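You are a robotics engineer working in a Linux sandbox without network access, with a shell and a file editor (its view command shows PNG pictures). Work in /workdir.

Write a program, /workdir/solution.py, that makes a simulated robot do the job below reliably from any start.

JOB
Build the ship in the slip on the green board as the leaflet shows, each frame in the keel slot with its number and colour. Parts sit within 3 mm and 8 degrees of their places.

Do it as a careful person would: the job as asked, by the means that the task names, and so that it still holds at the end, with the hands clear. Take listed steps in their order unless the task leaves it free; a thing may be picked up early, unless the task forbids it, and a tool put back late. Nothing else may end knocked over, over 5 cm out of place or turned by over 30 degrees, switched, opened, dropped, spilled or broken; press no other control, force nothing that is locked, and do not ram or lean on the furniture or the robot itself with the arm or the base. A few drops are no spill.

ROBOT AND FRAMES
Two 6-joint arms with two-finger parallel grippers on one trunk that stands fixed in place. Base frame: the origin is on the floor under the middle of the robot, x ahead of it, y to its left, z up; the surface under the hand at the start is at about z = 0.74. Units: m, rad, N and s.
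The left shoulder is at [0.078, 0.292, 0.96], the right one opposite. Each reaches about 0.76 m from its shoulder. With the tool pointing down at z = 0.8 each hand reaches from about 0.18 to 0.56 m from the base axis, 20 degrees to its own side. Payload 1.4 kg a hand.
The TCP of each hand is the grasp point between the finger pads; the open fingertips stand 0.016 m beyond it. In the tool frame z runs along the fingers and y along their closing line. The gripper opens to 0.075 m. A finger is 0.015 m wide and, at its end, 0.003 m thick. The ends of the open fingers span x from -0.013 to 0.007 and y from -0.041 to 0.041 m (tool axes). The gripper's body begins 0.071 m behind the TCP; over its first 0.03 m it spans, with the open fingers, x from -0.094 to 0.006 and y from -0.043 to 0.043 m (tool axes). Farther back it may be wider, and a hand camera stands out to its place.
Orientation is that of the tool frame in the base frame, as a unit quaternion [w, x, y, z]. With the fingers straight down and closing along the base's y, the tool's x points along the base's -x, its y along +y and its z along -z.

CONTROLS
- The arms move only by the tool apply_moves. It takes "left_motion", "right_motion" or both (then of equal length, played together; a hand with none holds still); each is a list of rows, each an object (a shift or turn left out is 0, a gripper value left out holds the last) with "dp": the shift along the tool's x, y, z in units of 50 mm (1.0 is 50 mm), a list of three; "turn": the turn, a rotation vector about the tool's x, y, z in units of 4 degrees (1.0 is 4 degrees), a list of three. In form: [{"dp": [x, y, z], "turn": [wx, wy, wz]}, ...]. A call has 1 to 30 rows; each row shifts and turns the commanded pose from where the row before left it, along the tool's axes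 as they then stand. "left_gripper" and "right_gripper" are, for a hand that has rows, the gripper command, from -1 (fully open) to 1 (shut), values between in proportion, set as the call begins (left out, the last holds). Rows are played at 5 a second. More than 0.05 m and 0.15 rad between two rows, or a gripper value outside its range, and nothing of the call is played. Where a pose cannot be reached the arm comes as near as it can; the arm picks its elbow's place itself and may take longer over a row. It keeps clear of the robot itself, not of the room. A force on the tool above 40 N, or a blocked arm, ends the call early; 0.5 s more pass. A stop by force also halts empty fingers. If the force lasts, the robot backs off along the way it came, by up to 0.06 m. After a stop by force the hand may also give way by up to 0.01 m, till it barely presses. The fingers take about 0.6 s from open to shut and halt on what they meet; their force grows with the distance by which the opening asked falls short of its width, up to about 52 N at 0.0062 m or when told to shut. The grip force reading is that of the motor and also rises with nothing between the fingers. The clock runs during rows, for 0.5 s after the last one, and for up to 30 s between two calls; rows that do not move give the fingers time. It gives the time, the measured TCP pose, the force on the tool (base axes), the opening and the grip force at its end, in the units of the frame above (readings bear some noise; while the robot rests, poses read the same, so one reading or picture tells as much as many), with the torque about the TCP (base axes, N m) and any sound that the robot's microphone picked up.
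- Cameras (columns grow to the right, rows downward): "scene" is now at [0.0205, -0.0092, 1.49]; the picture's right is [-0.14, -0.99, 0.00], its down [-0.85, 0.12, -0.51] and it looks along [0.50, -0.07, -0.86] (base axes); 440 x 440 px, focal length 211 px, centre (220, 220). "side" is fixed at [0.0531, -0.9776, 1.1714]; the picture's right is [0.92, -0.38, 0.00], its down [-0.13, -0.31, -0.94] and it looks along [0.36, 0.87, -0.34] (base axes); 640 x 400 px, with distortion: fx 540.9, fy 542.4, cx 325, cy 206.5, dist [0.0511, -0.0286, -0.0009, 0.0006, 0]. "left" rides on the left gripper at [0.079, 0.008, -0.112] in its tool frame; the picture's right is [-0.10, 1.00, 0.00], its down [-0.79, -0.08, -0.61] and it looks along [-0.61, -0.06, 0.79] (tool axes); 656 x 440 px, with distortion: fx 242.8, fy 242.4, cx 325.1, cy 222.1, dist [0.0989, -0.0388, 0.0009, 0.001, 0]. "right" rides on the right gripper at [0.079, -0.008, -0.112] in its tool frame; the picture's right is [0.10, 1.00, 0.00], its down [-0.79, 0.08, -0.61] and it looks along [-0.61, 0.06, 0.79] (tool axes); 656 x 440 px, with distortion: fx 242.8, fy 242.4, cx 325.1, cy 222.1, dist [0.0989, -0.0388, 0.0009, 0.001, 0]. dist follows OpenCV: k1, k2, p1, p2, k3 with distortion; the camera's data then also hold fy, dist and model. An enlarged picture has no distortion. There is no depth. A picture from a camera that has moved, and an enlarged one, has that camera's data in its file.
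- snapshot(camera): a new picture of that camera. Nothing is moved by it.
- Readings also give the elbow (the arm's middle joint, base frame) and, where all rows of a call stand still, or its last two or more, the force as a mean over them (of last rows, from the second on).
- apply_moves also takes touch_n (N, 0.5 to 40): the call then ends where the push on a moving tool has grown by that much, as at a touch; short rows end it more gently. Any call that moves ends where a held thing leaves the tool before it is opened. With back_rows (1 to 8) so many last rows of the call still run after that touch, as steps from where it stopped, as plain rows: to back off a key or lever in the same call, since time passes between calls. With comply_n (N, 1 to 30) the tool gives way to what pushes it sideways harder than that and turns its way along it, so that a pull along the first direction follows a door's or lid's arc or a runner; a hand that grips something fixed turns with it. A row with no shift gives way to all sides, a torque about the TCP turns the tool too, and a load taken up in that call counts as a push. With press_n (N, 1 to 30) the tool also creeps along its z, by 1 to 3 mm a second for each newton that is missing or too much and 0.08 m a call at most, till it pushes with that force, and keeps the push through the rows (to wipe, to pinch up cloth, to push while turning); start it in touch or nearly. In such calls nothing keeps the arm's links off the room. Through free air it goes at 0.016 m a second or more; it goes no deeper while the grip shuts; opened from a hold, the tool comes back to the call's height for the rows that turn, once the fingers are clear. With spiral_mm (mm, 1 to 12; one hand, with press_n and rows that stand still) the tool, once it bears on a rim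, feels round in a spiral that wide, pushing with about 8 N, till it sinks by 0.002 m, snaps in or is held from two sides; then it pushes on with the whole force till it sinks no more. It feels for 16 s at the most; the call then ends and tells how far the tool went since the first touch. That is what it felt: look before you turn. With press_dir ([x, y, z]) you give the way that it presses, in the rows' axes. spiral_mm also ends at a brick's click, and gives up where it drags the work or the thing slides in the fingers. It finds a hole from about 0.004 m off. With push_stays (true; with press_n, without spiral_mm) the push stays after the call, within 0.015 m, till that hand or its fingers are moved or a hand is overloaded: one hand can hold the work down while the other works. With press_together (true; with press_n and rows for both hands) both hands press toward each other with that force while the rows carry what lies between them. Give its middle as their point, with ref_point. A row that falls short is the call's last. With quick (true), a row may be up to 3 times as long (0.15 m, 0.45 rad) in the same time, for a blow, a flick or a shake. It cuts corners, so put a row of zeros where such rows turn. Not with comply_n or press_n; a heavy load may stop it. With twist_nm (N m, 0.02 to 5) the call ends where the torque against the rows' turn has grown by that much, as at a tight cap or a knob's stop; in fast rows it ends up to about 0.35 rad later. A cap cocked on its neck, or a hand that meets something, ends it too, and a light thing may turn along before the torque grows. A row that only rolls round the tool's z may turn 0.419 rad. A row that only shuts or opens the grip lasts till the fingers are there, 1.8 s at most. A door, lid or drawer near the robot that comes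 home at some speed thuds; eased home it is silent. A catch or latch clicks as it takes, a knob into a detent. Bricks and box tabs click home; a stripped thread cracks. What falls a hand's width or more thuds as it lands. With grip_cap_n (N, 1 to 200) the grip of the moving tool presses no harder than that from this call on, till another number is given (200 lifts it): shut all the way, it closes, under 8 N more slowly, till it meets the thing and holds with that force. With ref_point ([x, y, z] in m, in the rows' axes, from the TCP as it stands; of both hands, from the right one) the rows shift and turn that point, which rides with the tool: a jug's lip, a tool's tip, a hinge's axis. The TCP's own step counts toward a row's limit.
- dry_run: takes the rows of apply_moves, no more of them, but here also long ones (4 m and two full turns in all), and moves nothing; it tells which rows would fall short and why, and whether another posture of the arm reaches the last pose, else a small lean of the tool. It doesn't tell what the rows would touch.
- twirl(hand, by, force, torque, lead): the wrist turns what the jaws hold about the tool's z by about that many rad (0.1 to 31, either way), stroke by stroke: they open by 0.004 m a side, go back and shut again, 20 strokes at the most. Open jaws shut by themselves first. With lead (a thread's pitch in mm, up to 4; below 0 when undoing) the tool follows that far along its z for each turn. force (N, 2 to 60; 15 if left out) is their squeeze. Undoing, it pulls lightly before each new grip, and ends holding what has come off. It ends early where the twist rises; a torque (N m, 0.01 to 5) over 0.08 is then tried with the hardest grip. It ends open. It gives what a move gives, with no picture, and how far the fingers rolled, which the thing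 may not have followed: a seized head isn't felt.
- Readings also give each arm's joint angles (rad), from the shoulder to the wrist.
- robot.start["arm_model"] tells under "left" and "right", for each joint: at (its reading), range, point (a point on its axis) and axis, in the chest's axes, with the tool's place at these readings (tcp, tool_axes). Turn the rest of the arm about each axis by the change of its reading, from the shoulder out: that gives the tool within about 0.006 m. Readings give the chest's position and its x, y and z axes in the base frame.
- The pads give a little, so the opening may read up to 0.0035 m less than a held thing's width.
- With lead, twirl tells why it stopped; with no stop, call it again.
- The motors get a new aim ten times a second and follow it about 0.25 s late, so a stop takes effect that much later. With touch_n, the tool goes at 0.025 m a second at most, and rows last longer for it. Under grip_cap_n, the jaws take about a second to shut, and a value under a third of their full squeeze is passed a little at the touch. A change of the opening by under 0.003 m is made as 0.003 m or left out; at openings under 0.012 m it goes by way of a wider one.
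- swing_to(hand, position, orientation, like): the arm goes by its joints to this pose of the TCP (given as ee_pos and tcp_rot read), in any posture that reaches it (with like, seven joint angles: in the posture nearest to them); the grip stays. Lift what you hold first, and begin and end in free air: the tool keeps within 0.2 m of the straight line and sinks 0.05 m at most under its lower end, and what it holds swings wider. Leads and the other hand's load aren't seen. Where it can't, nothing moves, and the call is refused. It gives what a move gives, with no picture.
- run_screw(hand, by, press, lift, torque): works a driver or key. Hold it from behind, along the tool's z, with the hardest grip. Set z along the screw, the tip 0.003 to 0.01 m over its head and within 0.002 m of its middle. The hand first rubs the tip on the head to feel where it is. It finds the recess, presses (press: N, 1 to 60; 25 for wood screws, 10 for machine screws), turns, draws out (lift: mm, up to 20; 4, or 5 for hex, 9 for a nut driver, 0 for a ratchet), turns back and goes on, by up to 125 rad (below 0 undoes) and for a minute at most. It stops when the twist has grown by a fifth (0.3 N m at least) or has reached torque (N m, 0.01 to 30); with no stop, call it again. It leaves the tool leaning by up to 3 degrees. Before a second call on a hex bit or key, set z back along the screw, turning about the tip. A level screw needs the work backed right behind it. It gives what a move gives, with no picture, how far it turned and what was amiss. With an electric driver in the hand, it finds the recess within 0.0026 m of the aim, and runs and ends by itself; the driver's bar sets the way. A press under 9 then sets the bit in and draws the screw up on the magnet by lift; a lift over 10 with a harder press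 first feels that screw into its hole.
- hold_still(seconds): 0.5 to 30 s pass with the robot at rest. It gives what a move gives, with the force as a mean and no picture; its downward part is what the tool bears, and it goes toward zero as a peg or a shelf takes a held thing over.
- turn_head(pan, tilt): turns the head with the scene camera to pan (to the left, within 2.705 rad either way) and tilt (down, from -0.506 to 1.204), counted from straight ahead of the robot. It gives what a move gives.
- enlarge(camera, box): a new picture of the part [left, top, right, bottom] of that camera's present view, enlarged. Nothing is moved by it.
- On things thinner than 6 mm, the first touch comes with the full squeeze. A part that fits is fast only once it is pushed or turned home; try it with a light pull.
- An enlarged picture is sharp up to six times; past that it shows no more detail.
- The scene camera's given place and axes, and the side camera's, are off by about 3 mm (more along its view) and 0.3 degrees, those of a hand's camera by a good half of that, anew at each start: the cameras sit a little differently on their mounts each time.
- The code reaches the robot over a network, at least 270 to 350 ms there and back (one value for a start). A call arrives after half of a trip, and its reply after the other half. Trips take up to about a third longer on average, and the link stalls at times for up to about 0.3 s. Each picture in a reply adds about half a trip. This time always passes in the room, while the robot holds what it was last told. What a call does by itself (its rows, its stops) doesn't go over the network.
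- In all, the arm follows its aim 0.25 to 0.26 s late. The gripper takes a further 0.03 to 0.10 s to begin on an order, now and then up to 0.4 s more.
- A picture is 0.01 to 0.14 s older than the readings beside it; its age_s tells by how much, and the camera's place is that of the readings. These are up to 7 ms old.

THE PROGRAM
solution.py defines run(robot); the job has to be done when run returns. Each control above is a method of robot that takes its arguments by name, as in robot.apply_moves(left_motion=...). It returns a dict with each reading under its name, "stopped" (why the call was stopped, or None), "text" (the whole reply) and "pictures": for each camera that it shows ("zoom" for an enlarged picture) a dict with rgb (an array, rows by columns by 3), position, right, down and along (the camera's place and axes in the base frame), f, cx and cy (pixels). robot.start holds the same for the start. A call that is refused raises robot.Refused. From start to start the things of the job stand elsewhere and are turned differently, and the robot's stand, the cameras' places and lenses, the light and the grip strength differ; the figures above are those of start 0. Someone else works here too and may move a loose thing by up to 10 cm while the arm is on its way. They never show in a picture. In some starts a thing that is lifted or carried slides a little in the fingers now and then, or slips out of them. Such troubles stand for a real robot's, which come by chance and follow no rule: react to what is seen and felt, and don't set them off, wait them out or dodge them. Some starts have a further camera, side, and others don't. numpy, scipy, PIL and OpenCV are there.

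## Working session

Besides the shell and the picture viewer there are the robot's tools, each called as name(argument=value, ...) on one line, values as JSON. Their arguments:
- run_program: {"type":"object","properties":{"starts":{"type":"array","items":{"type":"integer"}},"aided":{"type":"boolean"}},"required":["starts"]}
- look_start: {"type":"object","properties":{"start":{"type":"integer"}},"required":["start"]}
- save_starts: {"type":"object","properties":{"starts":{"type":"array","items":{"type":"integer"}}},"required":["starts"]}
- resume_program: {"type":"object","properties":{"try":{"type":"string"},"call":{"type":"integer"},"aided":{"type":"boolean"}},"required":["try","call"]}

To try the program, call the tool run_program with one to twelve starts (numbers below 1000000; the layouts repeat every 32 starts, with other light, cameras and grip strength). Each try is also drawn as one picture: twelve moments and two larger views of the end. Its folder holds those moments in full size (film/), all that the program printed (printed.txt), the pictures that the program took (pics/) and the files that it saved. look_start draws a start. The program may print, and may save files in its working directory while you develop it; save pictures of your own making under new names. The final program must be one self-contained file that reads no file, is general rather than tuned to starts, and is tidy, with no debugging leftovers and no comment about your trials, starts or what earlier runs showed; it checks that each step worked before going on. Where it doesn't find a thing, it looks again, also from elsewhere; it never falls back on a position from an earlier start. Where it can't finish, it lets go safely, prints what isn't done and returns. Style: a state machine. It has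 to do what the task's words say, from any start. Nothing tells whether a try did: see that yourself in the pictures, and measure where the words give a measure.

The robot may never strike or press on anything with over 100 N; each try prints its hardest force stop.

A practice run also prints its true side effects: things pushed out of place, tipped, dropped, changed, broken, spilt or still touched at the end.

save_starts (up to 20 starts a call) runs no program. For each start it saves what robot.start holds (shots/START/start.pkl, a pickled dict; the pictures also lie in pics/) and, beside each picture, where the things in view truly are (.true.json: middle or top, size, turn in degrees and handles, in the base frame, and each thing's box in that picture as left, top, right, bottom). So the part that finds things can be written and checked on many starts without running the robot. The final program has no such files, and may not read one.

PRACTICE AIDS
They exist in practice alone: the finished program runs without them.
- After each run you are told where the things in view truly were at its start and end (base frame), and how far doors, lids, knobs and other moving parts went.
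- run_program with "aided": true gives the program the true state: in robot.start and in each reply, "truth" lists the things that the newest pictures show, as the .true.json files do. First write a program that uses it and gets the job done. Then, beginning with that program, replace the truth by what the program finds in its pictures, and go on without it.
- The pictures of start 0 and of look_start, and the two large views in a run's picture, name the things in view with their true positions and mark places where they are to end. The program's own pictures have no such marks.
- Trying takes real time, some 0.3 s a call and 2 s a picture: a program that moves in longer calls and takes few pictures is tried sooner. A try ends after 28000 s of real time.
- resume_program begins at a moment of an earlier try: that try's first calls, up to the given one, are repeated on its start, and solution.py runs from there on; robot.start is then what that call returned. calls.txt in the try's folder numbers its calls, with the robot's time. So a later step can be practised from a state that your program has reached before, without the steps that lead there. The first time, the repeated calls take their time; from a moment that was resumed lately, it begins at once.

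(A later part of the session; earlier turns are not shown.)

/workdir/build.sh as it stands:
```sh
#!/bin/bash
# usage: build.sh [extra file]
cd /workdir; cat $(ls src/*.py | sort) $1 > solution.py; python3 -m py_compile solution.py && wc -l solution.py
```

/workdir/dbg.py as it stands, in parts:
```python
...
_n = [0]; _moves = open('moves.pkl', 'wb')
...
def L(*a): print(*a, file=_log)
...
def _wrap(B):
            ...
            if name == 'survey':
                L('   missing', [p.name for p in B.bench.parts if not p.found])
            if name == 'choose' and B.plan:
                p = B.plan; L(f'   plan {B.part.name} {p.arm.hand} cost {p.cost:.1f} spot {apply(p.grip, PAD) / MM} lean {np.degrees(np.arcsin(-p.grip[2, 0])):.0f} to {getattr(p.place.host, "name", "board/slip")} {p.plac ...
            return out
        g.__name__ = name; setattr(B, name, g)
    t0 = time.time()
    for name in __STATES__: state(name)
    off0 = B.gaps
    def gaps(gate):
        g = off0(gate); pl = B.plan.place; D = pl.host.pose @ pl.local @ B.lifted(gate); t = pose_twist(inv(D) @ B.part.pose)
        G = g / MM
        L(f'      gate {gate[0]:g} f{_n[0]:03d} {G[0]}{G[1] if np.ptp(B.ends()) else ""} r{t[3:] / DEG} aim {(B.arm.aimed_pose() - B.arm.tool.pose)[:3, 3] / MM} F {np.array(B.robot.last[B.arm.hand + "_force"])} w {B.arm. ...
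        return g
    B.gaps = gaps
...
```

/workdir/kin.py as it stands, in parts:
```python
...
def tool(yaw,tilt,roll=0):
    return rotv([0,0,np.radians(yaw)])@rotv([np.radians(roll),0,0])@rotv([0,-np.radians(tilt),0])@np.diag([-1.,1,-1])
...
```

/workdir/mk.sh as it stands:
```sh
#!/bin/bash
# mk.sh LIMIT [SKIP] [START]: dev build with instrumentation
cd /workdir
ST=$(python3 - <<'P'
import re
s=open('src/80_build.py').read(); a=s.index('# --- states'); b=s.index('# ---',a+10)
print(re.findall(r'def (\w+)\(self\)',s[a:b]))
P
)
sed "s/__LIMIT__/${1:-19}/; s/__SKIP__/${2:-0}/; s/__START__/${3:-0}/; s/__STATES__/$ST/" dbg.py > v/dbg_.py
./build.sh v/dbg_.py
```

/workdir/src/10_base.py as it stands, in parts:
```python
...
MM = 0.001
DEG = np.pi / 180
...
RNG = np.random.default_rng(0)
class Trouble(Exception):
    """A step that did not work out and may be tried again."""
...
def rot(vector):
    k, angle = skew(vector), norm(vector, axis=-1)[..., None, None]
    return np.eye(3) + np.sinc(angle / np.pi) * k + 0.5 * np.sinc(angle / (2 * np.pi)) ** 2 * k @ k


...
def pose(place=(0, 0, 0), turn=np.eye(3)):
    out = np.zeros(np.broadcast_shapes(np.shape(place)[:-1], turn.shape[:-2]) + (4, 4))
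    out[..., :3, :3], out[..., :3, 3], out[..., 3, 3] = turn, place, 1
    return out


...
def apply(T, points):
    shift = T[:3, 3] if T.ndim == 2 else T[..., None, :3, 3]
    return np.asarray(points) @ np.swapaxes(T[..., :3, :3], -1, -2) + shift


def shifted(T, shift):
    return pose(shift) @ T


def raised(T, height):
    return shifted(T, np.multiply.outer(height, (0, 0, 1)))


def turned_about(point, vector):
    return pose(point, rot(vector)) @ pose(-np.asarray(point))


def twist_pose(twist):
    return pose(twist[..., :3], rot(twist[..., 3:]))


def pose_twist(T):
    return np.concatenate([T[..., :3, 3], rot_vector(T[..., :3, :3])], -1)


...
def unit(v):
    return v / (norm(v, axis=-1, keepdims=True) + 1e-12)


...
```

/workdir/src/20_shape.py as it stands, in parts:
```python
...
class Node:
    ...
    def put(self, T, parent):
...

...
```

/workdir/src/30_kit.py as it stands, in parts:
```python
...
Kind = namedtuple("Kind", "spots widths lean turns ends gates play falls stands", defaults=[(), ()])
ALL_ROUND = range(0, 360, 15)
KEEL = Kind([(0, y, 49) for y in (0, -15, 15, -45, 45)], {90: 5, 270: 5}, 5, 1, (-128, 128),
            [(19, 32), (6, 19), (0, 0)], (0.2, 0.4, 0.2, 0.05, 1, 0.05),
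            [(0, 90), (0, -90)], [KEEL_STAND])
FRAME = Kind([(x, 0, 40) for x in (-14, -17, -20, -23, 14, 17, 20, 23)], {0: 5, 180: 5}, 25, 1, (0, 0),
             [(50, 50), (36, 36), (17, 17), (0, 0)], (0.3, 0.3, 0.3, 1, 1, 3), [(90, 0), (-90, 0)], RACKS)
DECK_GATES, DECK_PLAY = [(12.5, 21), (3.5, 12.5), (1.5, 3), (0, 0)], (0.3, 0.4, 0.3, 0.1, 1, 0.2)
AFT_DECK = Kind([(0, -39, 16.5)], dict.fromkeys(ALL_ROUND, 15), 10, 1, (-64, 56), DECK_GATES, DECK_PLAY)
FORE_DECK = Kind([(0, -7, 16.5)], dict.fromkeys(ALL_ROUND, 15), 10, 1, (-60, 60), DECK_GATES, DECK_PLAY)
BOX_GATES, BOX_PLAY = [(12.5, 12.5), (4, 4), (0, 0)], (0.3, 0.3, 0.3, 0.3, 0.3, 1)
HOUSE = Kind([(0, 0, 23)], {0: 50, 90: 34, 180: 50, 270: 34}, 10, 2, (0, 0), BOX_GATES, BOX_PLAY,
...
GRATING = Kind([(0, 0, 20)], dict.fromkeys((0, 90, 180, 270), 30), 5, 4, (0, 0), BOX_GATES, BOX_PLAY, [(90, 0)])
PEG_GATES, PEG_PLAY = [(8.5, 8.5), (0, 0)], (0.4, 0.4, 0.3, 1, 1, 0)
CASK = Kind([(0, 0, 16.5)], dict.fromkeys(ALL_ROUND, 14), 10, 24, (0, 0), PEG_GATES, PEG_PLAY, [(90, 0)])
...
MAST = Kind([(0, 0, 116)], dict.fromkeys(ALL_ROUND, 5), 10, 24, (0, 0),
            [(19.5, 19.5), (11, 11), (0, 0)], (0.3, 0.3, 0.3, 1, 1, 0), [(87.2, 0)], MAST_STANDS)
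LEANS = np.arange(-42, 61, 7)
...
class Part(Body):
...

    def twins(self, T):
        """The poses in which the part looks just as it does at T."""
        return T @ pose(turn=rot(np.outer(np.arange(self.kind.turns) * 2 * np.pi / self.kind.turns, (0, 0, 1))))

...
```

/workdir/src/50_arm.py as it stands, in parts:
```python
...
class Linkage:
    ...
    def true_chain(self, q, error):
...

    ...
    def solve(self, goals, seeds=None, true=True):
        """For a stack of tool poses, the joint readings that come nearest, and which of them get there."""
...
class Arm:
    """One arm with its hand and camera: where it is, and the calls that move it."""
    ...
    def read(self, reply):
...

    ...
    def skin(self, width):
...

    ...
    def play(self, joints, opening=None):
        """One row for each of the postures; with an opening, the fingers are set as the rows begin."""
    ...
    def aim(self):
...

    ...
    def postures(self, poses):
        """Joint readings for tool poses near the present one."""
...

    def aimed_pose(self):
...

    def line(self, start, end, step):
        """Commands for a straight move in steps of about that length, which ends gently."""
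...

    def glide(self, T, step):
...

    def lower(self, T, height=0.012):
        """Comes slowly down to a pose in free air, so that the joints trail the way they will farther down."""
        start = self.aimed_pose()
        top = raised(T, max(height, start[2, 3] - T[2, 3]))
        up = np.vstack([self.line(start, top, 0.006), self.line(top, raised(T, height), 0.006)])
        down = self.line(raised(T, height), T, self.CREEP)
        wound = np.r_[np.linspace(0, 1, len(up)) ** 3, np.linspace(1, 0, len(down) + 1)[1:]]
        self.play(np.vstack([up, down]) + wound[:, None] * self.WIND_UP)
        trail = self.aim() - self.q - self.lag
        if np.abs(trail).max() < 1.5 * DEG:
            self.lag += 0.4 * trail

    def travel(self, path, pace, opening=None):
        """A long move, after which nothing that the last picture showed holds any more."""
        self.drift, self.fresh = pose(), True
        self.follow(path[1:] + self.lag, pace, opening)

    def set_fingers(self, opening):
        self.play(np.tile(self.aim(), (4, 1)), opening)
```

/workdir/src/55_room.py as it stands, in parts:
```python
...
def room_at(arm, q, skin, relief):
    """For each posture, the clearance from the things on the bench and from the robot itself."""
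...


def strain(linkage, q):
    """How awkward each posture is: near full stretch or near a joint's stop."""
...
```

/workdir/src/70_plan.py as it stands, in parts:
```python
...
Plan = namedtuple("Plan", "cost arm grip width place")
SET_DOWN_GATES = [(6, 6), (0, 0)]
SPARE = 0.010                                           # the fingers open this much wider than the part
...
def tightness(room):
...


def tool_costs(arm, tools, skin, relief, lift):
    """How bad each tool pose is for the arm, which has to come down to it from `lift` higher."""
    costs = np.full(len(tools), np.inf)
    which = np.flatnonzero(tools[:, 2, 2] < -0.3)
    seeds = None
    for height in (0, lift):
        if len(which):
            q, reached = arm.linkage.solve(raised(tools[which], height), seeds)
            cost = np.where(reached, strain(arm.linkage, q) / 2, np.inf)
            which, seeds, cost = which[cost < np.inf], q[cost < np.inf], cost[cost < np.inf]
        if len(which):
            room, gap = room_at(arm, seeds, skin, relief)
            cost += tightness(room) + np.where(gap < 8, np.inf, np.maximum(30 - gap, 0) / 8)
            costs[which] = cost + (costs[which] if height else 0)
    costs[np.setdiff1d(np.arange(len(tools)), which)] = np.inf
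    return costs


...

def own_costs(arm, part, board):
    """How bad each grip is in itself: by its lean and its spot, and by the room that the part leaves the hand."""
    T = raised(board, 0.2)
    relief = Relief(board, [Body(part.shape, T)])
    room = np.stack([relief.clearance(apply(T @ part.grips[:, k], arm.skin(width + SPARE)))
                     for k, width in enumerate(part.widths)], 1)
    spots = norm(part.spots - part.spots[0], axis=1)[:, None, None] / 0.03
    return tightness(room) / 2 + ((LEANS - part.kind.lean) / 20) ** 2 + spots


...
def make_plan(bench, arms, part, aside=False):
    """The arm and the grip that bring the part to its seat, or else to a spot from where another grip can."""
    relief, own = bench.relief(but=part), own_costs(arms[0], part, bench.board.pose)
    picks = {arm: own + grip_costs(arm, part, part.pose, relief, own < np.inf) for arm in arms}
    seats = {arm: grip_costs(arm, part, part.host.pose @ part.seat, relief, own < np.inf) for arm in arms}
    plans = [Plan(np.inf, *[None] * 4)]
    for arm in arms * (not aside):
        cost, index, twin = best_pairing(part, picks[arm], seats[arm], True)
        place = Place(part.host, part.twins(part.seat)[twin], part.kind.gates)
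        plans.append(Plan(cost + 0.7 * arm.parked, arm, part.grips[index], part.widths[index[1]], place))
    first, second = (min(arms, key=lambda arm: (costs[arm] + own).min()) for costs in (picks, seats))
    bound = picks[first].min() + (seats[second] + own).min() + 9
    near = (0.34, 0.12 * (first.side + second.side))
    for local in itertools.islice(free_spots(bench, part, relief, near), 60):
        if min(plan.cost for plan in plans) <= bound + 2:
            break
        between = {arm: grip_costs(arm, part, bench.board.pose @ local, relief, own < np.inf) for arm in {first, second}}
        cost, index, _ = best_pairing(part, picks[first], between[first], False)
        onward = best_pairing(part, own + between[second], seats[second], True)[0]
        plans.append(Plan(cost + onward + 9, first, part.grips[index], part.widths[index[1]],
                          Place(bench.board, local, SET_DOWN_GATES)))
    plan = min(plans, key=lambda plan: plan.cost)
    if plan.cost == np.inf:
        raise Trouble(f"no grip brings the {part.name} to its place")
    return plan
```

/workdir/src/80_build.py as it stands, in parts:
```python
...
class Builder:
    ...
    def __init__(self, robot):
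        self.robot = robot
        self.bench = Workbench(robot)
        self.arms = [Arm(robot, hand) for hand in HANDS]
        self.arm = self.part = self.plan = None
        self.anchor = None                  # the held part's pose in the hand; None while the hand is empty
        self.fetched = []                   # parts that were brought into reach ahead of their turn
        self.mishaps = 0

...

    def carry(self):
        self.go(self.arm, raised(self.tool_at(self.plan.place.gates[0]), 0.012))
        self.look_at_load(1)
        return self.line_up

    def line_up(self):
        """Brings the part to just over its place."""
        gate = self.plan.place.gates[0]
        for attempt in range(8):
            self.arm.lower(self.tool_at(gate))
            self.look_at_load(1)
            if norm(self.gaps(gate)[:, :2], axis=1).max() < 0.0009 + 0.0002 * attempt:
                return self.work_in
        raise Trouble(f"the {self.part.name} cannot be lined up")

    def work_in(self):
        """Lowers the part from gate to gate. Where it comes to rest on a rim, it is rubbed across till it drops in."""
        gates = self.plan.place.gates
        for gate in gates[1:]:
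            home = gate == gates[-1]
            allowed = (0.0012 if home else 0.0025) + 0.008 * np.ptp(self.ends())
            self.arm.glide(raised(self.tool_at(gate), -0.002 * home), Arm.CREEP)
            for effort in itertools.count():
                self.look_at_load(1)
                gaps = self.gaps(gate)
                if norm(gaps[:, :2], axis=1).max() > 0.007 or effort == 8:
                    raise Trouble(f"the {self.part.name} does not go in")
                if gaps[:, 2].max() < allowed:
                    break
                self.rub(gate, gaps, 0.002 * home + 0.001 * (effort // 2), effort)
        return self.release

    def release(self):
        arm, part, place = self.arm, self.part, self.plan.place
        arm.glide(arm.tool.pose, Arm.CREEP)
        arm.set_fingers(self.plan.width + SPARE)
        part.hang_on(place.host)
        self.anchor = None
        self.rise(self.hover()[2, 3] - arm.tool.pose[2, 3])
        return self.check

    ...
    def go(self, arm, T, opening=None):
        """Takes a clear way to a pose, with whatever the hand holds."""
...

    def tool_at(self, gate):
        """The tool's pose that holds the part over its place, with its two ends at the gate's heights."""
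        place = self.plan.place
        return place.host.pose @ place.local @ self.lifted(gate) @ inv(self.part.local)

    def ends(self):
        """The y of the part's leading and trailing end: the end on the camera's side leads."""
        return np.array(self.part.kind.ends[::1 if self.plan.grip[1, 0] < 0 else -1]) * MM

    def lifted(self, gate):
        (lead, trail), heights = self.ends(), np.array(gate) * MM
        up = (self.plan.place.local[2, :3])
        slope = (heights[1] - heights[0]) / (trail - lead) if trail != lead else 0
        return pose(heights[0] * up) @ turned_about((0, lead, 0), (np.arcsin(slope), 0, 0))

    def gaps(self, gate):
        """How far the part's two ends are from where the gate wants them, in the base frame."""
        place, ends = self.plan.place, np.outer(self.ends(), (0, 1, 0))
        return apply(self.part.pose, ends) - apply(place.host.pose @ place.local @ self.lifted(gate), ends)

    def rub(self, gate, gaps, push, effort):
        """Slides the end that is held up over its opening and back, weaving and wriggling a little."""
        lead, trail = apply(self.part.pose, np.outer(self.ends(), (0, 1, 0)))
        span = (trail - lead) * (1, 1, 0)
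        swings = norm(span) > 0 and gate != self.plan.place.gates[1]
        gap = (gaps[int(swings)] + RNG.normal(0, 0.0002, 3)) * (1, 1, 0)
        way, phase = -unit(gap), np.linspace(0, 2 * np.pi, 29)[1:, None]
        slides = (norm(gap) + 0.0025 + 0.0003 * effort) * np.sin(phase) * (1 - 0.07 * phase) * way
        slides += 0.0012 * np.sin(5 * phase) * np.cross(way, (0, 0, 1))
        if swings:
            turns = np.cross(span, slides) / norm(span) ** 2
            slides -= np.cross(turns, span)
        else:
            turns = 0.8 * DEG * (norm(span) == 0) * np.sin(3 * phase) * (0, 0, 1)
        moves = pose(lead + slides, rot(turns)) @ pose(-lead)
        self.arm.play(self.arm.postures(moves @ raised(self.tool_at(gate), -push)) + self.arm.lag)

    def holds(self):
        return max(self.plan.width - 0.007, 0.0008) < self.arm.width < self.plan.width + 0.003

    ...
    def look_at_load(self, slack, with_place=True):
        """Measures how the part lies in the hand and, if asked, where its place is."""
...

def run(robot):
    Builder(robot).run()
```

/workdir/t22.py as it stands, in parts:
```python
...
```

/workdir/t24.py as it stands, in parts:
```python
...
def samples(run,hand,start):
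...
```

```bash
cd /workdir && cat > t25.py <<'E'
from t24 import *
for run,hand,st in [('023_start0','left',0),('023_start6','left',6),('023_start6','right',6),('022_start6','left',6),('022_start0','left',0)]:
    o=samples(run,hand,st); d=np.array([x[0] for x in o]); J=np.array([x[2] for x in o]); F=np.array([x[4] for x in o])
    disp=np.einsum('nj,njk->nk',d,J); sel=disp[:,2]<-0.0065; fr=(disp[:,2]>-0.0035)
    print(run,hand,sel.sum(),'disp',disp[sel].mean(0)[:3]/MM,disp[sel].mean(0)[3:]/DEG,'F',F[sel].mean(0))
    print('   dq',d[sel].mean(0)/DEG,'sd',d[sel].std(0)/DEG,'free',np.median(d[fr],0)/DEG,'lever z',J[sel][:,:,2].mean(0),'lever x',J[sel][:,:,0].mean(0))
E
python3 t25.py
```

```text
023_start0 left 22 disp [-2.79  0.8  -8.44] [0.22 0.84 0.14] F [ 1.25 -1.31  2.8 ]
   dq [ 0.02  0.61  0.64 -0.39 -0.34  0.32] sd [0.09 0.17 0.41 0.29 0.14 0.23] free [-0.05  0.11 -0.06 -0.01 -0.07 -0.11] lever z [ 0.   -0.5  -0.3  -0.06  0.02  0.  ] lever x [-0.35 -0.08 -0.21 -0.17  0.11  0.  ]
023_start6 left 42 disp [-3.55  1.07 -8.75] [0.25 0.92 0.14] F [ 0.2  -0.19  3.14]
   dq [ 0.04  0.65  0.74 -0.41 -0.27  0.32] sd [0.11 0.15 0.33 0.27 0.17 0.17] free [-0.13  0.2  -0.01 -0.12 -0.1  -0.17] lever z [ 0.   -0.46 -0.29 -0.06  0.02 -0.  ] lever x [-0.28 -0.09 -0.25 -0.19  0.1   0.  ]
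023_start6 right 8 disp [ -1.41  -1.11 -11.68] [-0.28  0.66  0.31] F [-1.51 -0.64  3.69]
   dq [-0.08  1.02  0.77 -1.   -0.23 -0.36] sd [0.21 0.61 0.19 0.19 0.67 0.26] free [-0.14  0.    0.02 -0.07 -0.2  -0.18] lever z [ 0.   -0.48 -0.29 -0.04 -0.   -0.  ] lever x [-0.28 -0.1  -0.25 -0.2   0.09 -0.04]
022_start6 left 43 disp [-0.7   0.25 -9.21] [ 0.1   0.76 -0.04] F [-1.11  0.85  2.6 ]
   dq [-0.12  0.91  0.21 -0.52 -0.52  0.06] sd [0.11 0.32 0.49 0.46 0.3  0.13] free [-0.14  0.15  0.03 -0.13 -0.18 -0.18] lever z [ 0.   -0.52 -0.31 -0.07  0.04  0.  ] lever x [-0.38 -0.08 -0.18 -0.15  0.11  0.  ]
022_start0 left 14 disp [ -1.31   0.55 -10.51] [0.18 0.97 0.02] F [-1.56  0.71  4.02]
   dq [-0.12  1.25  0.22 -0.58 -0.44  0.08] sd [0.11 0.32 0.26 0.24 0.32 0.18] free [-0.1   0.15  0.03 -0.12 -0.19 -0.16] lever z [ 0.   -0.45 -0.3  -0.06  0.02  0.  ] lever x [-0.27 -0.09 -0.26 -0.19  0.09  0.  ]
```

```bash
cd /workdir && python3 - <<'E'
s=open('src/80_build.py').read()
a=s.index("    def work_in(self):"); b=s.index("    def release(self):")
s=s[:a]+'''    def work_in(self):
        """Lowers the part from gate to gate. Where it comes to rest on a rim, it is rubbed across till it drops in."""
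        gates = self.plan.place.gates
        for gate in gates[1:]:
            home, centre = gate == gates[-1], np.zeros(3)
            end = int(gate != gates[1])
            allowed = (0.0012 if home else 0.0025) + 0.008 * np.ptp(self.ends())
            self.arm.glide(raised(self.tool_at(gate), -0.002 * home), Arm.CREEP)
            for effort in itertools.count():
                self.look_at_load(1)
                gaps = self.gaps(gate)
                if gaps[:, 2].max() < allowed and norm(gaps[:, :2], axis=1).max() < 0.004 - 0.002 * home:
                    break
                if norm(gaps[:, :2], axis=1).max() > 0.007 or effort == 8:
                    raise Trouble(f"the {self.part.name} does not go in")
                centre -= 0.8 * gaps[end] * (1, 1, 0)
                self.rub(raised(self.tool_at(gate), -0.002 * home - 0.001 * (effort // 2)), end, centre, gaps[end])
        return self.release

'''+s[b:]
a=s.index("    def rub(self"); b=s.index("    def holds(self):")
s=s[:a]+'''    def rub(self, T, end, centre, gap):
        """Slides the end that is held up to and fro over its opening. An end that is in already stays put."""
        ends = apply(self.part.pose, np.outer(self.ends(), (0, 1, 0)))
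        way, phase = -unit((gap + RNG.normal(0, 0.0002, 3)) * (1, 1, 0)), np.linspace(0, 2 * np.pi, 31)[1:, None]
        slides = 0.005 * np.sin(2 * phase) * (1 - 0.08 * phase) * way + centre * np.minimum(phase / 0.6, 1)
        slides += 0.0012 * np.sin(phase) * np.cross(way, (0, 0, 1))
        turns = 0.8 * DEG * np.sin(3 * phase) * (0, 0, 1)
        if np.ptp(self.ends()):
            span = ends[1] - ends[0]
            turns = end * np.cross(span, slides) / norm(span) ** 2
        self.arm.wriggle(T, ends[end], slides, turns)

'''+s[b:]
open('src/80_build.py','w').write(s)
s=open('src/50_arm.py').read()
s=s.replace('''    def set_fingers(''','''    def wriggle(self, T, point, slides, turns):
        """Moves a point of the tool by small level slides and turns about a pose.

        The shoulder and the elbow are kept still: their friction would make the push come and go.
        """
        q = self.postures(T[None])[0]
        _, axes, points = self.linkage.true_chain(q, self.linkage.error)
        slope = np.vstack([np.cross(axes, point - points)[:, :2].T, axes[:, 2], 0.02 * axes[:, :2].T])
        changes = np.c_[slides[:, :2], turns[:, 2]] @ np.linalg.pinv(slope * (1, 0, 0, 1, 1, 1))[:, :3].T
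        self.play(q + self.lag + changes)

    def set_fingers(''')
open('src/50_arm.py','w').write(s)
E
./mk.sh 19
```

```text
1897 solution.py
```

run_program(starts=[0,6], aided=true)

```text
start 0: the program ran to its end; ended at 1076 s after 413 calls; force stops 0; side effects: ship frame is still touched; picture: runs/024_start0/film.png
truly, at the start (base frame, m): plywood keel middle [0.33, -0.096, 0.783], turned -90.0 degrees; number one frame middle [0.37, 0.269, 0.773], turned -90.0 degrees; number two frame middle [0.51, 0.223, 0.773], turned -90.0 degrees; number three frame middle [0.37, 0.177, 0.773], turned -90.0 degrees; number four frame middle [0.51, 0.315, 0.773], turned -90.0 degrees; number five frame middle [0.37, 0.315, 0.773], turned -90.0 degrees; number six frame middle [0.51, 0.177, 0.773], turned -90.0 degrees; number seven frame middle [0.37, 0.223, 0.773], turned -90.0 degrees; number eight frame middle [0.51, 0.269, 0.773], turned -90.0 degrees; number nine frame middle [0.51, 0.131, 0.773], turned -90.0 degrees; aft deck middle [0.57, -0.399, 0.755], turned 16.0 degrees; fore deck middle [0.43, -0.398, 0.755], turned -90.0 degrees; white deckhouse middle [0.275, -0.192, 0.759], turned -112.0 degrees; cargo grating middle [0.391, -0.271, 0.755], turned 133.0 degrees; brass capstan middle [0.452, -0.504, 0.756], turned -150.0 degrees; water cask middle [0.4, 0.13, 0.755], turned 150.0 degrees
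truly, at the end (base frame, m): plywood keel middle [0.47, -0.101, 0.797], turned -90.0 degrees; number one frame middle [0.47, 0.035, 0.803], turned -90.0 degrees; number two frame middle [0.47, 0.005, 0.803], turned -90.0 degrees; number three frame middle [0.47, -0.025, 0.803], turned -90.0 degrees; number four frame middle [0.47, -0.055, 0.803], turned -90.0 degrees; number five frame middle [0.47, -0.085, 0.803], turned -90.0 degrees; number six frame middle [0.47, -0.115, 0.803], turned -91.0 degrees; number seven frame middle [0.469, -0.145, 0.803], turned -91.0 degrees; number eight frame middle [0.469, -0.175, 0.803], turned -90.0 degrees; number nine frame middle [0.468, -0.204, 0.843], turned -91.0 degrees; aft deck middle [0.57, -0.399, 0.755], turned 16.0 degrees; fore deck middle [0.43, -0.398, 0.755], turned -90.0 degrees; white deckhouse middle [0.275, -0.192, 0.759], turned -112.0 degrees; cargo grating middle [0.391, -0.271, 0.755], turned 133.0 degrees; brass capstan middle [0.452, -0.504, 0.756], turned -150.0 degrees; water cask middle [0.4, 0.13, 0.755], turned 150.0 degrees
work_in: the frame 9 does not go in
work_in: the frame 9 does not go in
work_in: the frame 9 does not go in
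Not done: frame 9, aft deck, fore deck, deckhouse, grating, far cask, near cask, capstan, aft mast, fore mast

start 6: the program ran to its end; ended at 1171 s after 455 calls; force stops 0; side effects: ship aft is still touched; picture: runs/024_start6/film.png
truly, at the start (base frame, m): plywood keel middle [0.33, -0.046, 0.783], turned -90.0 degrees; number one frame middle [0.37, 0.319, 0.773], turned -90.0 degrees; number two frame middle [0.51, 0.273, 0.773], turned -90.0 degrees; number three frame middle [0.37, 0.227, 0.773], turned -90.0 degrees; number four frame middle [0.51, 0.365, 0.773], turned -90.0 degrees; number five frame middle [0.37, 0.365, 0.773], turned -90.0 degrees; number six frame middle [0.51, 0.227, 0.773], turned -90.0 degrees; number seven frame middle [0.37, 0.273, 0.773], turned -90.0 degrees; number eight frame middle [0.51, 0.319, 0.773], turned -90.0 degrees; number nine frame middle [0.51, 0.181, 0.773], turned -90.0 degrees; aft deck middle [0.591, -0.364, 0.755], turned -35.0 degrees; fore deck middle [0.43, -0.348, 0.755], turned -90.0 degrees; white deckhouse middle [0.271, -0.181, 0.759], turned -96.0 degrees; cargo grating middle [0.267, -0.325, 0.755], turned 175.0 degrees; brass capstan middle [0.372, -0.206, 0.756], turned 124.0 degrees; water cask middle [0.56, -0.093, 0.755], turned -118.0 degrees
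truly, at the end (base frame, m): plywood keel middle [0.47, -0.053, 0.797], turned -90.0 degrees; number one frame middle [0.47, 0.082, 0.803], turned -90.0 degrees; number two frame middle [0.47, 0.052, 0.803], turned -90.0 degrees; number three frame middle [0.47, 0.022, 0.803], turned -90.0 degrees; number four frame middle [0.47, -0.008, 0.803], turned -90.0 degrees; number five frame middle [0.47, -0.037, 0.803], turned -90.0 degrees; number six frame middle [0.47, -0.067, 0.803], turned -90.0 degrees; number seven frame middle [0.47, -0.097, 0.803], turned -90.0 degrees; number eight frame middle [0.47, -0.127, 0.803], turned -90.0 degrees; number nine frame middle [0.471, -0.157, 0.803], turned -90.0 degrees; aft deck middle [0.583, -0.364, 0.838], turned -35.0 degrees; fore deck middle [0.43, -0.348, 0.755], turned -90.0 degrees; white deckhouse middle [0.271, -0.181, 0.759], turned -96.0 degrees; cargo grating middle [0.267, -0.325, 0.755], turned 175.0 degrees; brass capstan middle [0.372, -0.206, 0.756], turned 124.0 degrees; water cask middle [0.56, -0.093, 0.755], turned -118.0 degrees
work_in: the frame 2 does not go in
work_in: the frame 3 does not go in
work_in: the frame 7 does not go in
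work_in: the frame 9 does not go in
carry: the right arm cannot reach that far
carry: the right arm cannot reach that far
carry: the right arm cannot reach that far
Not done: aft deck, fore deck, deckhouse, grating, far cask, near cask, capstan, aft mast, fore mast
```

```bash
cd /workdir; ./sm.py 024; ./lg 024_start6 | grep -E 'gate|work_in' | sed 's/ F .*//' | awk '/work_in frame (2|7)/{p=1} /work_in frame (3|4|8|9)/{p=0} p' | cut -c1-90 | head -40; ./lg 024_start0 | grep -E 'gate|work_in' | sed 's/ F .*//' | awk '/work_in frame 9/{p=1} p' | head -24
```

```text
024_start0 t=1073 keel@22R:222 f1@54L:4121 f2@83L:3161 f3@118L:3171 f4@156L:3281 f5@197L:2132 f6@226L:2172 f7@264L:3132 f8@295L:3131 f9@326R:319 !('the frame 9 does not go in')  <recover@362>119 !('the frame 9 does not go in')  <recover@387>119 !('the frame 9 does not go in')  <recover@412>
024_start6 t=1169 keel@22R:321 f1@55L:4191 f2@98L:319 !('the frame 2 does not go in')  <recover@133>2111 f3@150L:219 !('the frame 3 does not go in')  <recover@183>1111 f4@198L:4111 f5@226L:2111 f6@249L:2111 f7@272L:419 !('the frame 7 does not go in')  <recover@310>1291 f8@343L:2161 f9@377L:229 !('the frame 9 does not go in')  <recover@412>4152 aft_deck@444R: !('the right arm cannot reach that far')  <recover@452> !('the right arm cannot reach that far')  <recover@453> !('the right arm cannot reach that far')  <recover@454>
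[113 t=271 real=328] work_in frame 2
 gate 36 f045 [1.5 0.1 0.6] r[-0.1 0. -0.2] aim [-1.1 -0.1 -0.4]
 gate 17 f046 [2.1 0.2 5.3] r[0. -0.7 -0.2] aim [-1.5 0.1 -5.]
 gate 17 f047 [3.1 0.2 5.3] r[0.1 -2.1 -0.2] aim [-4.1 0.2 -5.3]
 gate 17 f048 [3. 0.3 5.2] r[0.1 -0.1 0.2] aim [-5.6 0.1 -5.6]
 gate 17 f049 [2.8 0.3 5.2] r[0.6 -0.2 0.] aim [-7.2 -0.1 -6.7]
 gate 17 f050 [2.6 0.5 5.3] r[1.1 -0. 0.3] aim [-9.1 -0.8 -7.5]
 gate 17 f051 [2. 0.5 5.3] r[1. 0.1 0.6] aim [-10.3 -1.2 -8.4]
 gate 17 f052 [1.7 0.6 5.4] r[1.2 -1.4 0.7] aim [-11.9 -1.5 -9.1]
 gate 17 f053 [1.4 0.7 5.4] r[1.2 -1.6 0.7] aim [-13. -1.9 -10.]
 gate 17 f054 [1.2 0.6 5.4] r[1.2 -1.5 0.9] aim [-13.7 -2.6 -10.]
 gate 50 f056 [0.9 0.7 0.3] r[0.1 0. 0.1] aim [-0.3 -0.1 -0.1]
 gate 50 f057 [0.7 0.5 -0.4] r[0. -0.2 0.] aim [-0.6 -0.7 0.3]
[140 t=354 real=472] work_in frame 2
 gate 36 f058 [-0.1 0. 0.9] r[-0. -2.1 -0.1] aim [-1.2 -0.3 -0.5]
 gate 17 f059 [-0.9 0.5 -1.3] r[0.2 0.5 -0.1] aim [1.7 -0.7 1.5]
 gate 0 f060 [-0.3 0.2 0.2] r[-0.1 -0.9 -0.1] aim [0.3 -0.3 -2.1]
 gate 50 f066 [-1.1 -0. -1.1] r[0.4 -0. -0.1] aim [0.7 0.2 1.1]
 gate 50 f067 [-0.1 0.3 -1.3] r[0.1 0.1 -0.] aim [-0.1 -0.1 0.4]
[290 t=699 real=887] work_in frame 7
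 gate 36 f124 [1.2 0.4 -0.8] r[-0.2 0.1 -0.1] aim [-0.6 -0.3 0.6]
 gate 17 f125 [1.8 0.1 5.5] r[-0.4 -2.1 -0.1] aim [-1.6 0.3 -5.3]
 gate 17 f126 [2.2 0. 5.3] r[-0.1 -0.3 -0.] aim [-1.8 1.6 -5.5]
 gate 17 f127 [0.9 0.2 5.3] r[0.1 0.9 -0.1] aim [-3.2 -0.5 -5.5]
 gate 17 f128 [1.1 0.2 5.4] r[0.5 -0.7 0.1] aim [-3.7 -0.2 -6.4]
 gate 17 f129 [0.4 0.2 5.4] r[0.5 -0.6 -0.1] aim [-4.1 -0.5 -6.4]
 gate 17 f130 [0.4 0.2 5.4] r[0.4 -1.5 -0.1] aim [-5.3 -1.3 -7.7]
 gate 17 f131 [0.1 0.3 5.4] r[0.6 -0.4 0.1] aim [-4.2 -0.7 -7.8]
 gate 17 f132 [0.6 0.3 5.4] r[0.4 -0.5 0.3] aim [-4.7 -1.1 -8.6]
 gate 17 f133 [0.3 0.2 5.4] r[0.6 -1.2 0.1] aim [-5.2 -1.3 -8.6]
 gate 50 f135 [0.3 -0.7 3.2] r[0.1 -0.4 0.1] aim [0.2 0.5 -2.]
[315 t=778 real=1017] work_in frame 7
 gate 36 f136 [1.2 0.1 3.1] r[0.2 -0.1 0.] aim [-0.2 0.3 -2.6]
 gate 36 f137 [1. 0.3 -4.1] r[-0.1 0. -0.] aim [-2.4 -1.6 3.5]
 gate 17 f138 [1.3 0.1 5.5] r[-0.4 -1. -0.2] aim [-0.7 0.3 -4.6]
 gate 17 f139 [2.5 0.1 5.5] r[-0. -1.7 -0.2] aim [-3.3 -0. -5.6]
 gate 17 f140 [2.1 0. 5.4] r[-0.1 -0.9 -0.1] aim [-3.3 0.2 -5.4]
 gate 17 f141 [2. 0. 5.4] r[0.1 0.6 -0.1] aim [-5. -0.4 -6.9]
 gate 17 f142 [0.9 0.1 5.5] r[0.3 -0.4 -0.1] aim [-5.7 -0.2 -6.3]
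 gate 17 f143 [0.8 0.2 5.5] r[0.5 -1.4 0.2] aim [-6.2 -0.1 -8.3]
[342 t=851 real=1097] work_in frame 9
 gate 36 f147 [0.3 -0.3 -0.7] r[-0.1 -0. -0.] aim [-0.3 -0.2 0.5]
 gate 17 f149 [2.3 0.1 5.] r[0.2 -2.6 -0.1] aim [-2.4 0. -4.8]
 gate 17 f150 [4.8 -0.1 5.] r[0.2 -0.7 -0.2] aim [-4.7 -0.8 -5.5]
 gate 17 f151 [5.2 -0.2 5.] r[-0.1 -0.1 -0.4] aim [-8.4 -0.4 -8.4]
 gate 17 f152 [4.4 0.1 4.8] r[0.3 0.3 -0.6] aim [-11.2 -0. -12.3]
 gate 17 f153 [4. -0.4 5.1] r[-0.8 -0.7 -0.6] aim [-13.7 -0.8 -15.2]
 gate 17 f154 [3.3 -0. 5.] r[-0.2 -1.7 -1.] aim [-17. -0. -18.7]
 gate 17 f155 [3.3 -0.2 4.9] r[-0.7 0. -0.9] aim [-18.5 0.3 -20.]
 gate 17 f156 [3.1 -0.5 5.] r[-1. -1.8 -1.5] aim [-21.1 -0.3 -23.5]
 gate 17 f157 [2.8 -0.6 4.8] r[-1.2 0.2 -1.3] aim [-22.5 0.4 -24.6]
 gate 50 f159 [0.1 0.4 -0.5] r[0.8 0.4 0.1] aim [-0.4 0.1 0.2]
[367 t=928 real=1231] work_in frame 9
 gate 36 f160 [0.6 -0.6 0.6] r[-0.5 -0.1 0.1] aim [-0.1 -0.7 -0.5]
 gate 17 f161 [2.6 0.2 4.9] r[-0. -2.2 -0.2] aim [-2.7 0.7 -4.8]
 gate 17 f162 [4.2 0.3 4.5] r[0.6 -1.3 -0.4] aim [-4.7 -1.1 -5.6]
 gate 17 f163 [4.7 -0.3 5.] r[-0.6 -0.9 0.] aim [-7.6 -0.1 -7.8]
 gate 17 f164 [4.5 0.2 4.4] r[0.6 0.3 -0.7] aim [-11. -0. -11.9]
 gate 17 f165 [3.6 -0.4 4.9] r[-0.8 0.3 -0.6] aim [-12.6 -0.2 -14.4]
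 gate 17 f166 [2.4 -0.1 4.9] r[-0.1 -1.6 -1.] aim [-15.2 -0.4 -18.2]
 gate 17 f167 [2.5 -0.2 4.9] r[-0.7 -1.3 -1.] aim [-17. -0.5 -19.3]
 gate 17 f168 [2.8 -0.2 4.8] r[-0.8 -0.8 -1.1] aim [-18.6 -0.5 -21.3]
 gate 17 f169 [2.5 -0.3 4.8] r[-0.8 -0.5 -1.4] aim [-20.5 0.2 -23.]
 gate 50 f171 [0.2 -0.7 1.6] r[-0.5 -0.4 0.1] aim [-0.1 -0.7 -0.7]
```

```bash
cd /workdir && ./lg 024_start6 | tail -22 | head -12 | cut -c1-190; ls runs/024_start6/f*.jpg | tail -3
```

```text
 f193 tool[0.2 -0.1 -0.2][-0. -0. 0.1] lm 0.67/217 | keel 0.67/129 [0.1 -1.4 0.3][-0.1 1.3 0.] | frame 9 0.68/17 [-0.1 -0.1 -0.][-0.1 0.1 0.]
 gate 0 f193 [-1. 0.1 0.1] r[0.4 0.6 -0.5] aim [1.1 -0. -2.3] F [1.4 -1.7 -0.2] w 4.3
[439 t=1133 real=1542] release frame 9
[442 t=1140 real=1549] check frame 9
 f194 tool[-2.3 -1. -1.9][0.3 -0.2 -0.3] lm 0.70/141 | keel 0.68/229 [0.1 -1.4 0.1][-0. 0.4 0.] | frame 9 0.65/64 [-0.9 0.3 0.5][0.1 0.1 -0.3]
 TRUTH number nine frame [0.471, -0.157, 0.803] [0.775, 0.831] -90.0 0 mine [471.3 -157.9 803.4]
[443 t=1140 real=1550] choose frame 9
 plan aft deck right cost 8.2 spot [0. -39. 16.5] lean 28 to keel [0. 79. 61.3]
[444 t=1147 real=1556] approach aft deck
 f195 tool[-2.4 -0.7 -3.9][-0.3 -0.8 0.2] lm 0.79/114 | keel 0.00/0 [0. 0. 0.][0. 0. 0.] | aft deck 0.70/483 [0.4 0.8 0.5][0. -0.1 0.2]
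[446 t=1152 real=1560] grasp aft deck
 f196 tool[-0.6 2.4 0.6][-0.1 -0. -0.3] lm 0.78/154 | keel 0.00/0 [0. 0. 0.][0. 0. 0.] | aft deck 0.72/479 [-0.1 0.1 0.1][-0.1 -0. -0.]
runs/024_start6/f195.jpg
runs/024_start6/f196.jpg
runs/024_start6/f197.jpg
```

```bash
cd /workdir
python3 - <<'E'
s=open('src/50_arm.py').read()
a=s.index("    def wriggle("); b=s.index("    def set_fingers")
s=s[:a]+'''    def inward(self):
        """The level direction from the tool to the shoulder. An upward force bends the arm the other way."""
        return unit((self.linkage.points[0] - self.tool.pose[:3, 3]) * (1, 1, 0))

'''+s[b:]
a=s.index("    def lower("); b=s.index("    def travel(")
s=s[:a]+'''    def descend(self, top, T):
        """Comes slowly down from one pose to another, always in the same way, so that the joints trail alike."""
        start = self.aimed_pose()
        rise = top[2, 3] - start[2, 3]
        corner = raised(start, rise) if rise > 0 else raised(top, -rise)
        up = np.vstack([self.line(start, corner, 0.006), self.line(corner, top, 0.006)])
        down = self.line(top, T, self.CREEP)
        wound = np.r_[np.linspace(0, 1, len(up)) ** 3, np.maximum(1 - np.arange(1, len(down) + 1) / min(len(down), 8), 0)]
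        self.play(np.vstack([up, down]) + wound[:, None] * self.WIND_UP)

    def lower(self, T):
        """Comes down to a pose in free air, and learns how far the joints trail."""
        self.descend(raised(T, 0.012), T)
        trail = self.aim() - self.q - self.lag
        if np.abs(trail).max() < 1.5 * DEG:
            self.lag += 0.3 * trail

'''+s[b:]
open('src/50_arm.py','w').write(s)

s=open('src/30_kit.py').read()
s=s.replace("[(19, 32), (6, 19), (0, 0)]","[(19, 32), (6, 19), (3, 5), HOME]")
s=s.replace("[(50, 50), (36, 36), (17, 17), (0, 0)]","[(50, 50), (34, 34), (17, 17), HOME]")
s=s.replace("[(12.5, 21), (3.5, 12.5), (1.5, 3), (0, 0)]","[(12.5, 21), (3.5, 12.5), (1.5, 3), HOME]")
s=s.replace("[(12.5, 12.5), (4, 4), (0, 0)]","[(12.5, 12.5), (3.5, 3.5), HOME]")
s=s.replace("[(8.5, 8.5), (0, 0)]","[(8.5, 8.5), (0, 0), HOME]")
s=s.replace("[(19.5, 19.5), (11, 11), (0, 0)]","[(19.5, 19.5), (10.5, 10.5), HOME]")
s=s.replace("ALL_ROUND = range(0, 360, 15)\n","ALL_ROUND, HOME = range(0, 360, 15), (-2, -2)\n")
s=s.replace('''    def twins(self, T):''','''    def ends(self, grips):
        """The leading and the trailing end for each grip: the end on the camera's side leads."""
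        ends = np.outer(self.kind.ends, (0, MM, 0))
        return np.where(grips[..., 1:2, :1] < 0, ends, ends[::-1])

    def twins(self, T):''')
open('src/30_kit.py','w').write(s)

s=open('src/10_base.py').read()
s=s.replace('''def turned_about(point, vector):
    return pose(point, rot(vector)) @ pose(-np.asarray(point))
''','''def turned_about(point, vector):
    return pose(point, rot(vector)) @ pose(-np.asarray(point))


def moving_ends(ends, shifts):
    """The motion that shifts two points by about so much each."""
    span = ends[..., 1, :] - ends[..., 0, :]
    turn = np.cross(span, shifts[1] - shifts[0]) / (np.sum(span ** 2, -1, keepdims=True) + 1e-9)
    return shifted(turned_about(ends[..., 0, :], turn), shifts[0])
''')
open('src/10_base.py','w').write(s)

s=open('src/70_plan.py').read()
s=s.replace("SET_DOWN_GATES = [(6, 6), (0, 0)]","SET_DOWN_GATES = [(6, 6), HOME]")
a=s.index("def tool_costs("); b=s.index("def own_costs(")
s=s[:a]+'''def tool_costs(arm, stages, skin, relief):
    """How bad it is for the arm to take up, one after another, the tool poses in each column of `stages`."""
    which, seeds, sums = np.flatnonzero(stages[0][:, 2, 2] < -0.3), None, 0
    costs = np.full(len(stages[0]), np.inf)
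    for tools in stages:
        if len(which):
            q, reached = arm.linkage.solve(tools[which], seeds)
            sums = sums + np.where(reached, strain(arm.linkage, q) / 2, np.inf)
            which, seeds, sums = which[sums < np.inf], q[sums < np.inf], sums[sums < np.inf]
        if len(which):
            room, gap = room_at(arm, seeds, skin, relief)
            sums += tightness(room) + np.where(gap < 8, np.inf, np.maximum(30 - gap, 0) / 8)
    costs[which] = sums
    return costs


def grip_costs(arm, part, T, relief, wanted, gate=(0, 0)):
    """How bad each of the wanted grips is for the arm, with the part at T and on its way there through a gate."""
    costs = np.full(part.grips.shape[:3], np.inf)
    for width in np.unique(part.widths):
        chosen = wanted & (part.widths == width)[:, None]
        grips = part.grips[chosen]
        tilted = T @ moving_ends(part.ends(grips), np.outer(np.subtract(gate, gate[0]), (0, 0, MM))) @ grips
        costs[chosen] = tool_costs(arm, [T @ grips, raised(tilted, 0.04)], arm.skin(width + SPARE), relief)
    return costs


'''+s[b:]
s=s.replace("grip_costs(arm, part, part.host.pose @ part.seat, relief, own < np.inf) for arm in arms}","grip_costs(arm, part, part.host.pose @ part.seat, relief, own < np.inf, part.kind.gates[0])\n             for arm in arms}")
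open('src/70_plan.py','w').write(s)

s=open('src/80_build.py').read()
a=s.index("    def carry(self):"); b=s.index("    def release(self):")
s=s[:a]+'''    def carry(self):
        self.aim = np.zeros((2, 3))
        self.go(self.arm, raised(self.tool_at(self.plan.place.gates[0]), 0.012))
        self.look_at_load(1)
        return self.line_up

    def line_up(self):
        """Brings the part to just over its place."""
        gate = self.plan.place.gates[0]
        self.aim[:] = self.bias()
        for attempt in range(8):
            self.arm.lower(self.tool_at(gate))
            self.look_at_load(1)
            if norm((self.gaps() - self.aim)[:, :2], axis=1).max() < 0.001 + 0.0003 * attempt:
                return self.work_in
        raise Trouble(f"the {self.part.name} cannot be lined up")

    def work_in(self):
        """Lowers the part from gate to gate. Where it lands on a rim, it is lifted a little and aimed anew."""
        arm, gates = self.arm, self.plan.place.gates
        level = pushes = 0
        for _ in range(32):
            gaps = self.gaps()
            across = norm(gaps[:, :2], axis=1).max()
            allowed = np.array(gates[1:]) * MM + 0.003 + 0.006 * np.ptp(self.part.kind.ends) * MM
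            before, level = level, 1 + (gaps[:, 2] < allowed).all(1).sum()
            if across > 0.007:
                break
            if level == len(gates):
                return self.release
            if level > before:
                pushes = 0
                arm.glide(self.tool_at(gates[level]), Arm.CREEP)
            elif level == before and pushes < (3 if gates[level] == HOME else across < 0.0012):
                pushes += 1
                arm.glide(shifted(self.tool_at(gates[level]), pushes * 0.003 * (0.7 * arm.inward() - (0, 0, 1))), Arm.CREEP)
            else:
                pushes = 0
                self.aim = self.bias() + np.clip(0.7 * (self.aim - self.bias()) - 0.4 * gaps * (1, 1, 0), -0.002, 0.002)
                arm.descend(raised(self.tool_at(gates[level - 1]), 0.010 if level == 1 else 0.004), self.tool_at(gates[level]))
            self.look_at_load(1)
        raise Trouble(f"the {self.part.name} does not go in")

'''+s[b:]
a=s.index("    def tool_at(self"); b=s.index("    def holds(self):")
s=s[:a]+'''    def ends(self):
        """The part's leading and trailing end as they are to lie, in the axes of its host."""
        return apply(self.plan.place.local, self.part.ends(self.plan.grip))

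    def gaps(self):
        """How far the two ends are from there."""
        return apply(inv(self.plan.place.host.pose) @ self.part.pose, self.part.ends(self.plan.grip)) - self.ends()

    def bias(self):
        """A part that touches down is shoved outward by the yielding arm, so it is aimed a little inward."""
        return 0.0007 * self.arm.inward() @ self.plan.place.host.pose[:3, :3] * (1, 1, 0)

    def tool_at(self, gate):
        """The tool's pose that holds the part over its place, with its two ends at the gate's heights."""
        place, shifts = self.plan.place, self.aim + np.outer(gate, (0, 0, MM))
        return place.host.pose @ moving_ends(self.ends(), shifts) @ place.local @ inv(self.part.local)

'''+s[b:]
s=s.replace('''        self.fetched = [] ''','''        self.aim = np.zeros((2, 3))         # how far beside their places the held part's two ends are aimed
        self.fetched = [] ''')
open('src/80_build.py','w').write(s)

s=open('dbg.py').read()
a=s.index("    off0 = B.gaps"); b=s.index("def run(robot)")
s=s[:a]+'''    off0 = B.gaps; ta0 = B.tool_at; gate = [0]
    def tool_at(g): gate[0] = g[0]; return ta0(g)
    def gaps():
        g = off0(); pl = B.plan.place; t = pose_twist(inv(pl.host.pose @ pl.local) @ B.part.pose); G = g / MM; long = np.ptp(B.part.kind.ends)
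        L(f'      gate {gate[0]:g} f{_n[0]:03d} {G[0]}{G[1] if long else ""} r{t[3:] / DEG} aim {B.aim[:1 + bool(long), :2].ravel() / MM} d {(B.arm.aimed_pose() - B.arm.tool.pose)[:3, 3] / MM} F {np.array(B.robot.last[B.arm.hand + "_force"])} w {B.arm.width / MM:.1f}')
        return g
    B.gaps = gaps; B.tool_at = tool_at
'''+s[b:]
open('dbg.py','w').write(s)
E
./mk.sh 19; sed -n 1,30p t18.py
```

```text
1903 solution.py
from t14 import *
class R: pass
for k in map(int,sys.argv[1:]):
    view,W,f=load(k); W.survey(view); r=R(); r.start=pickle.load(open(f'shots/{k}/start.pkl','rb')); arms=[Arm(r,h) for h in HANDS]; out=[]; t0=time.time()
    for p in W.parts:
        s=p.name.replace('frame ','f')+':'
        try:
            for n in range(3):
                pl=make_plan(W,arms,p); T=p.pose@pl.grip; D=pl.place.host.pose@pl.place.local@pl.grip
                lean=np.degrees(np.arcsin(-pl.grip[2,0]))
                s+=f"{pl.arm.hand[0].upper()}{pl.cost:.0f}/{lean:.0f}"
                p.put(pl.place.host.pose@pl.place.local,pl.place.host)
                if pl.place.host is p.host: break
                s+='>'
        except Trouble as e: s+='FAIL'; p.put(p.host.pose@p.seat,p.host)
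        p.found=True; out.append(s)
    print(k,f'{time.time()-t0:.0f}s',' '.join(out),flush=True)
```

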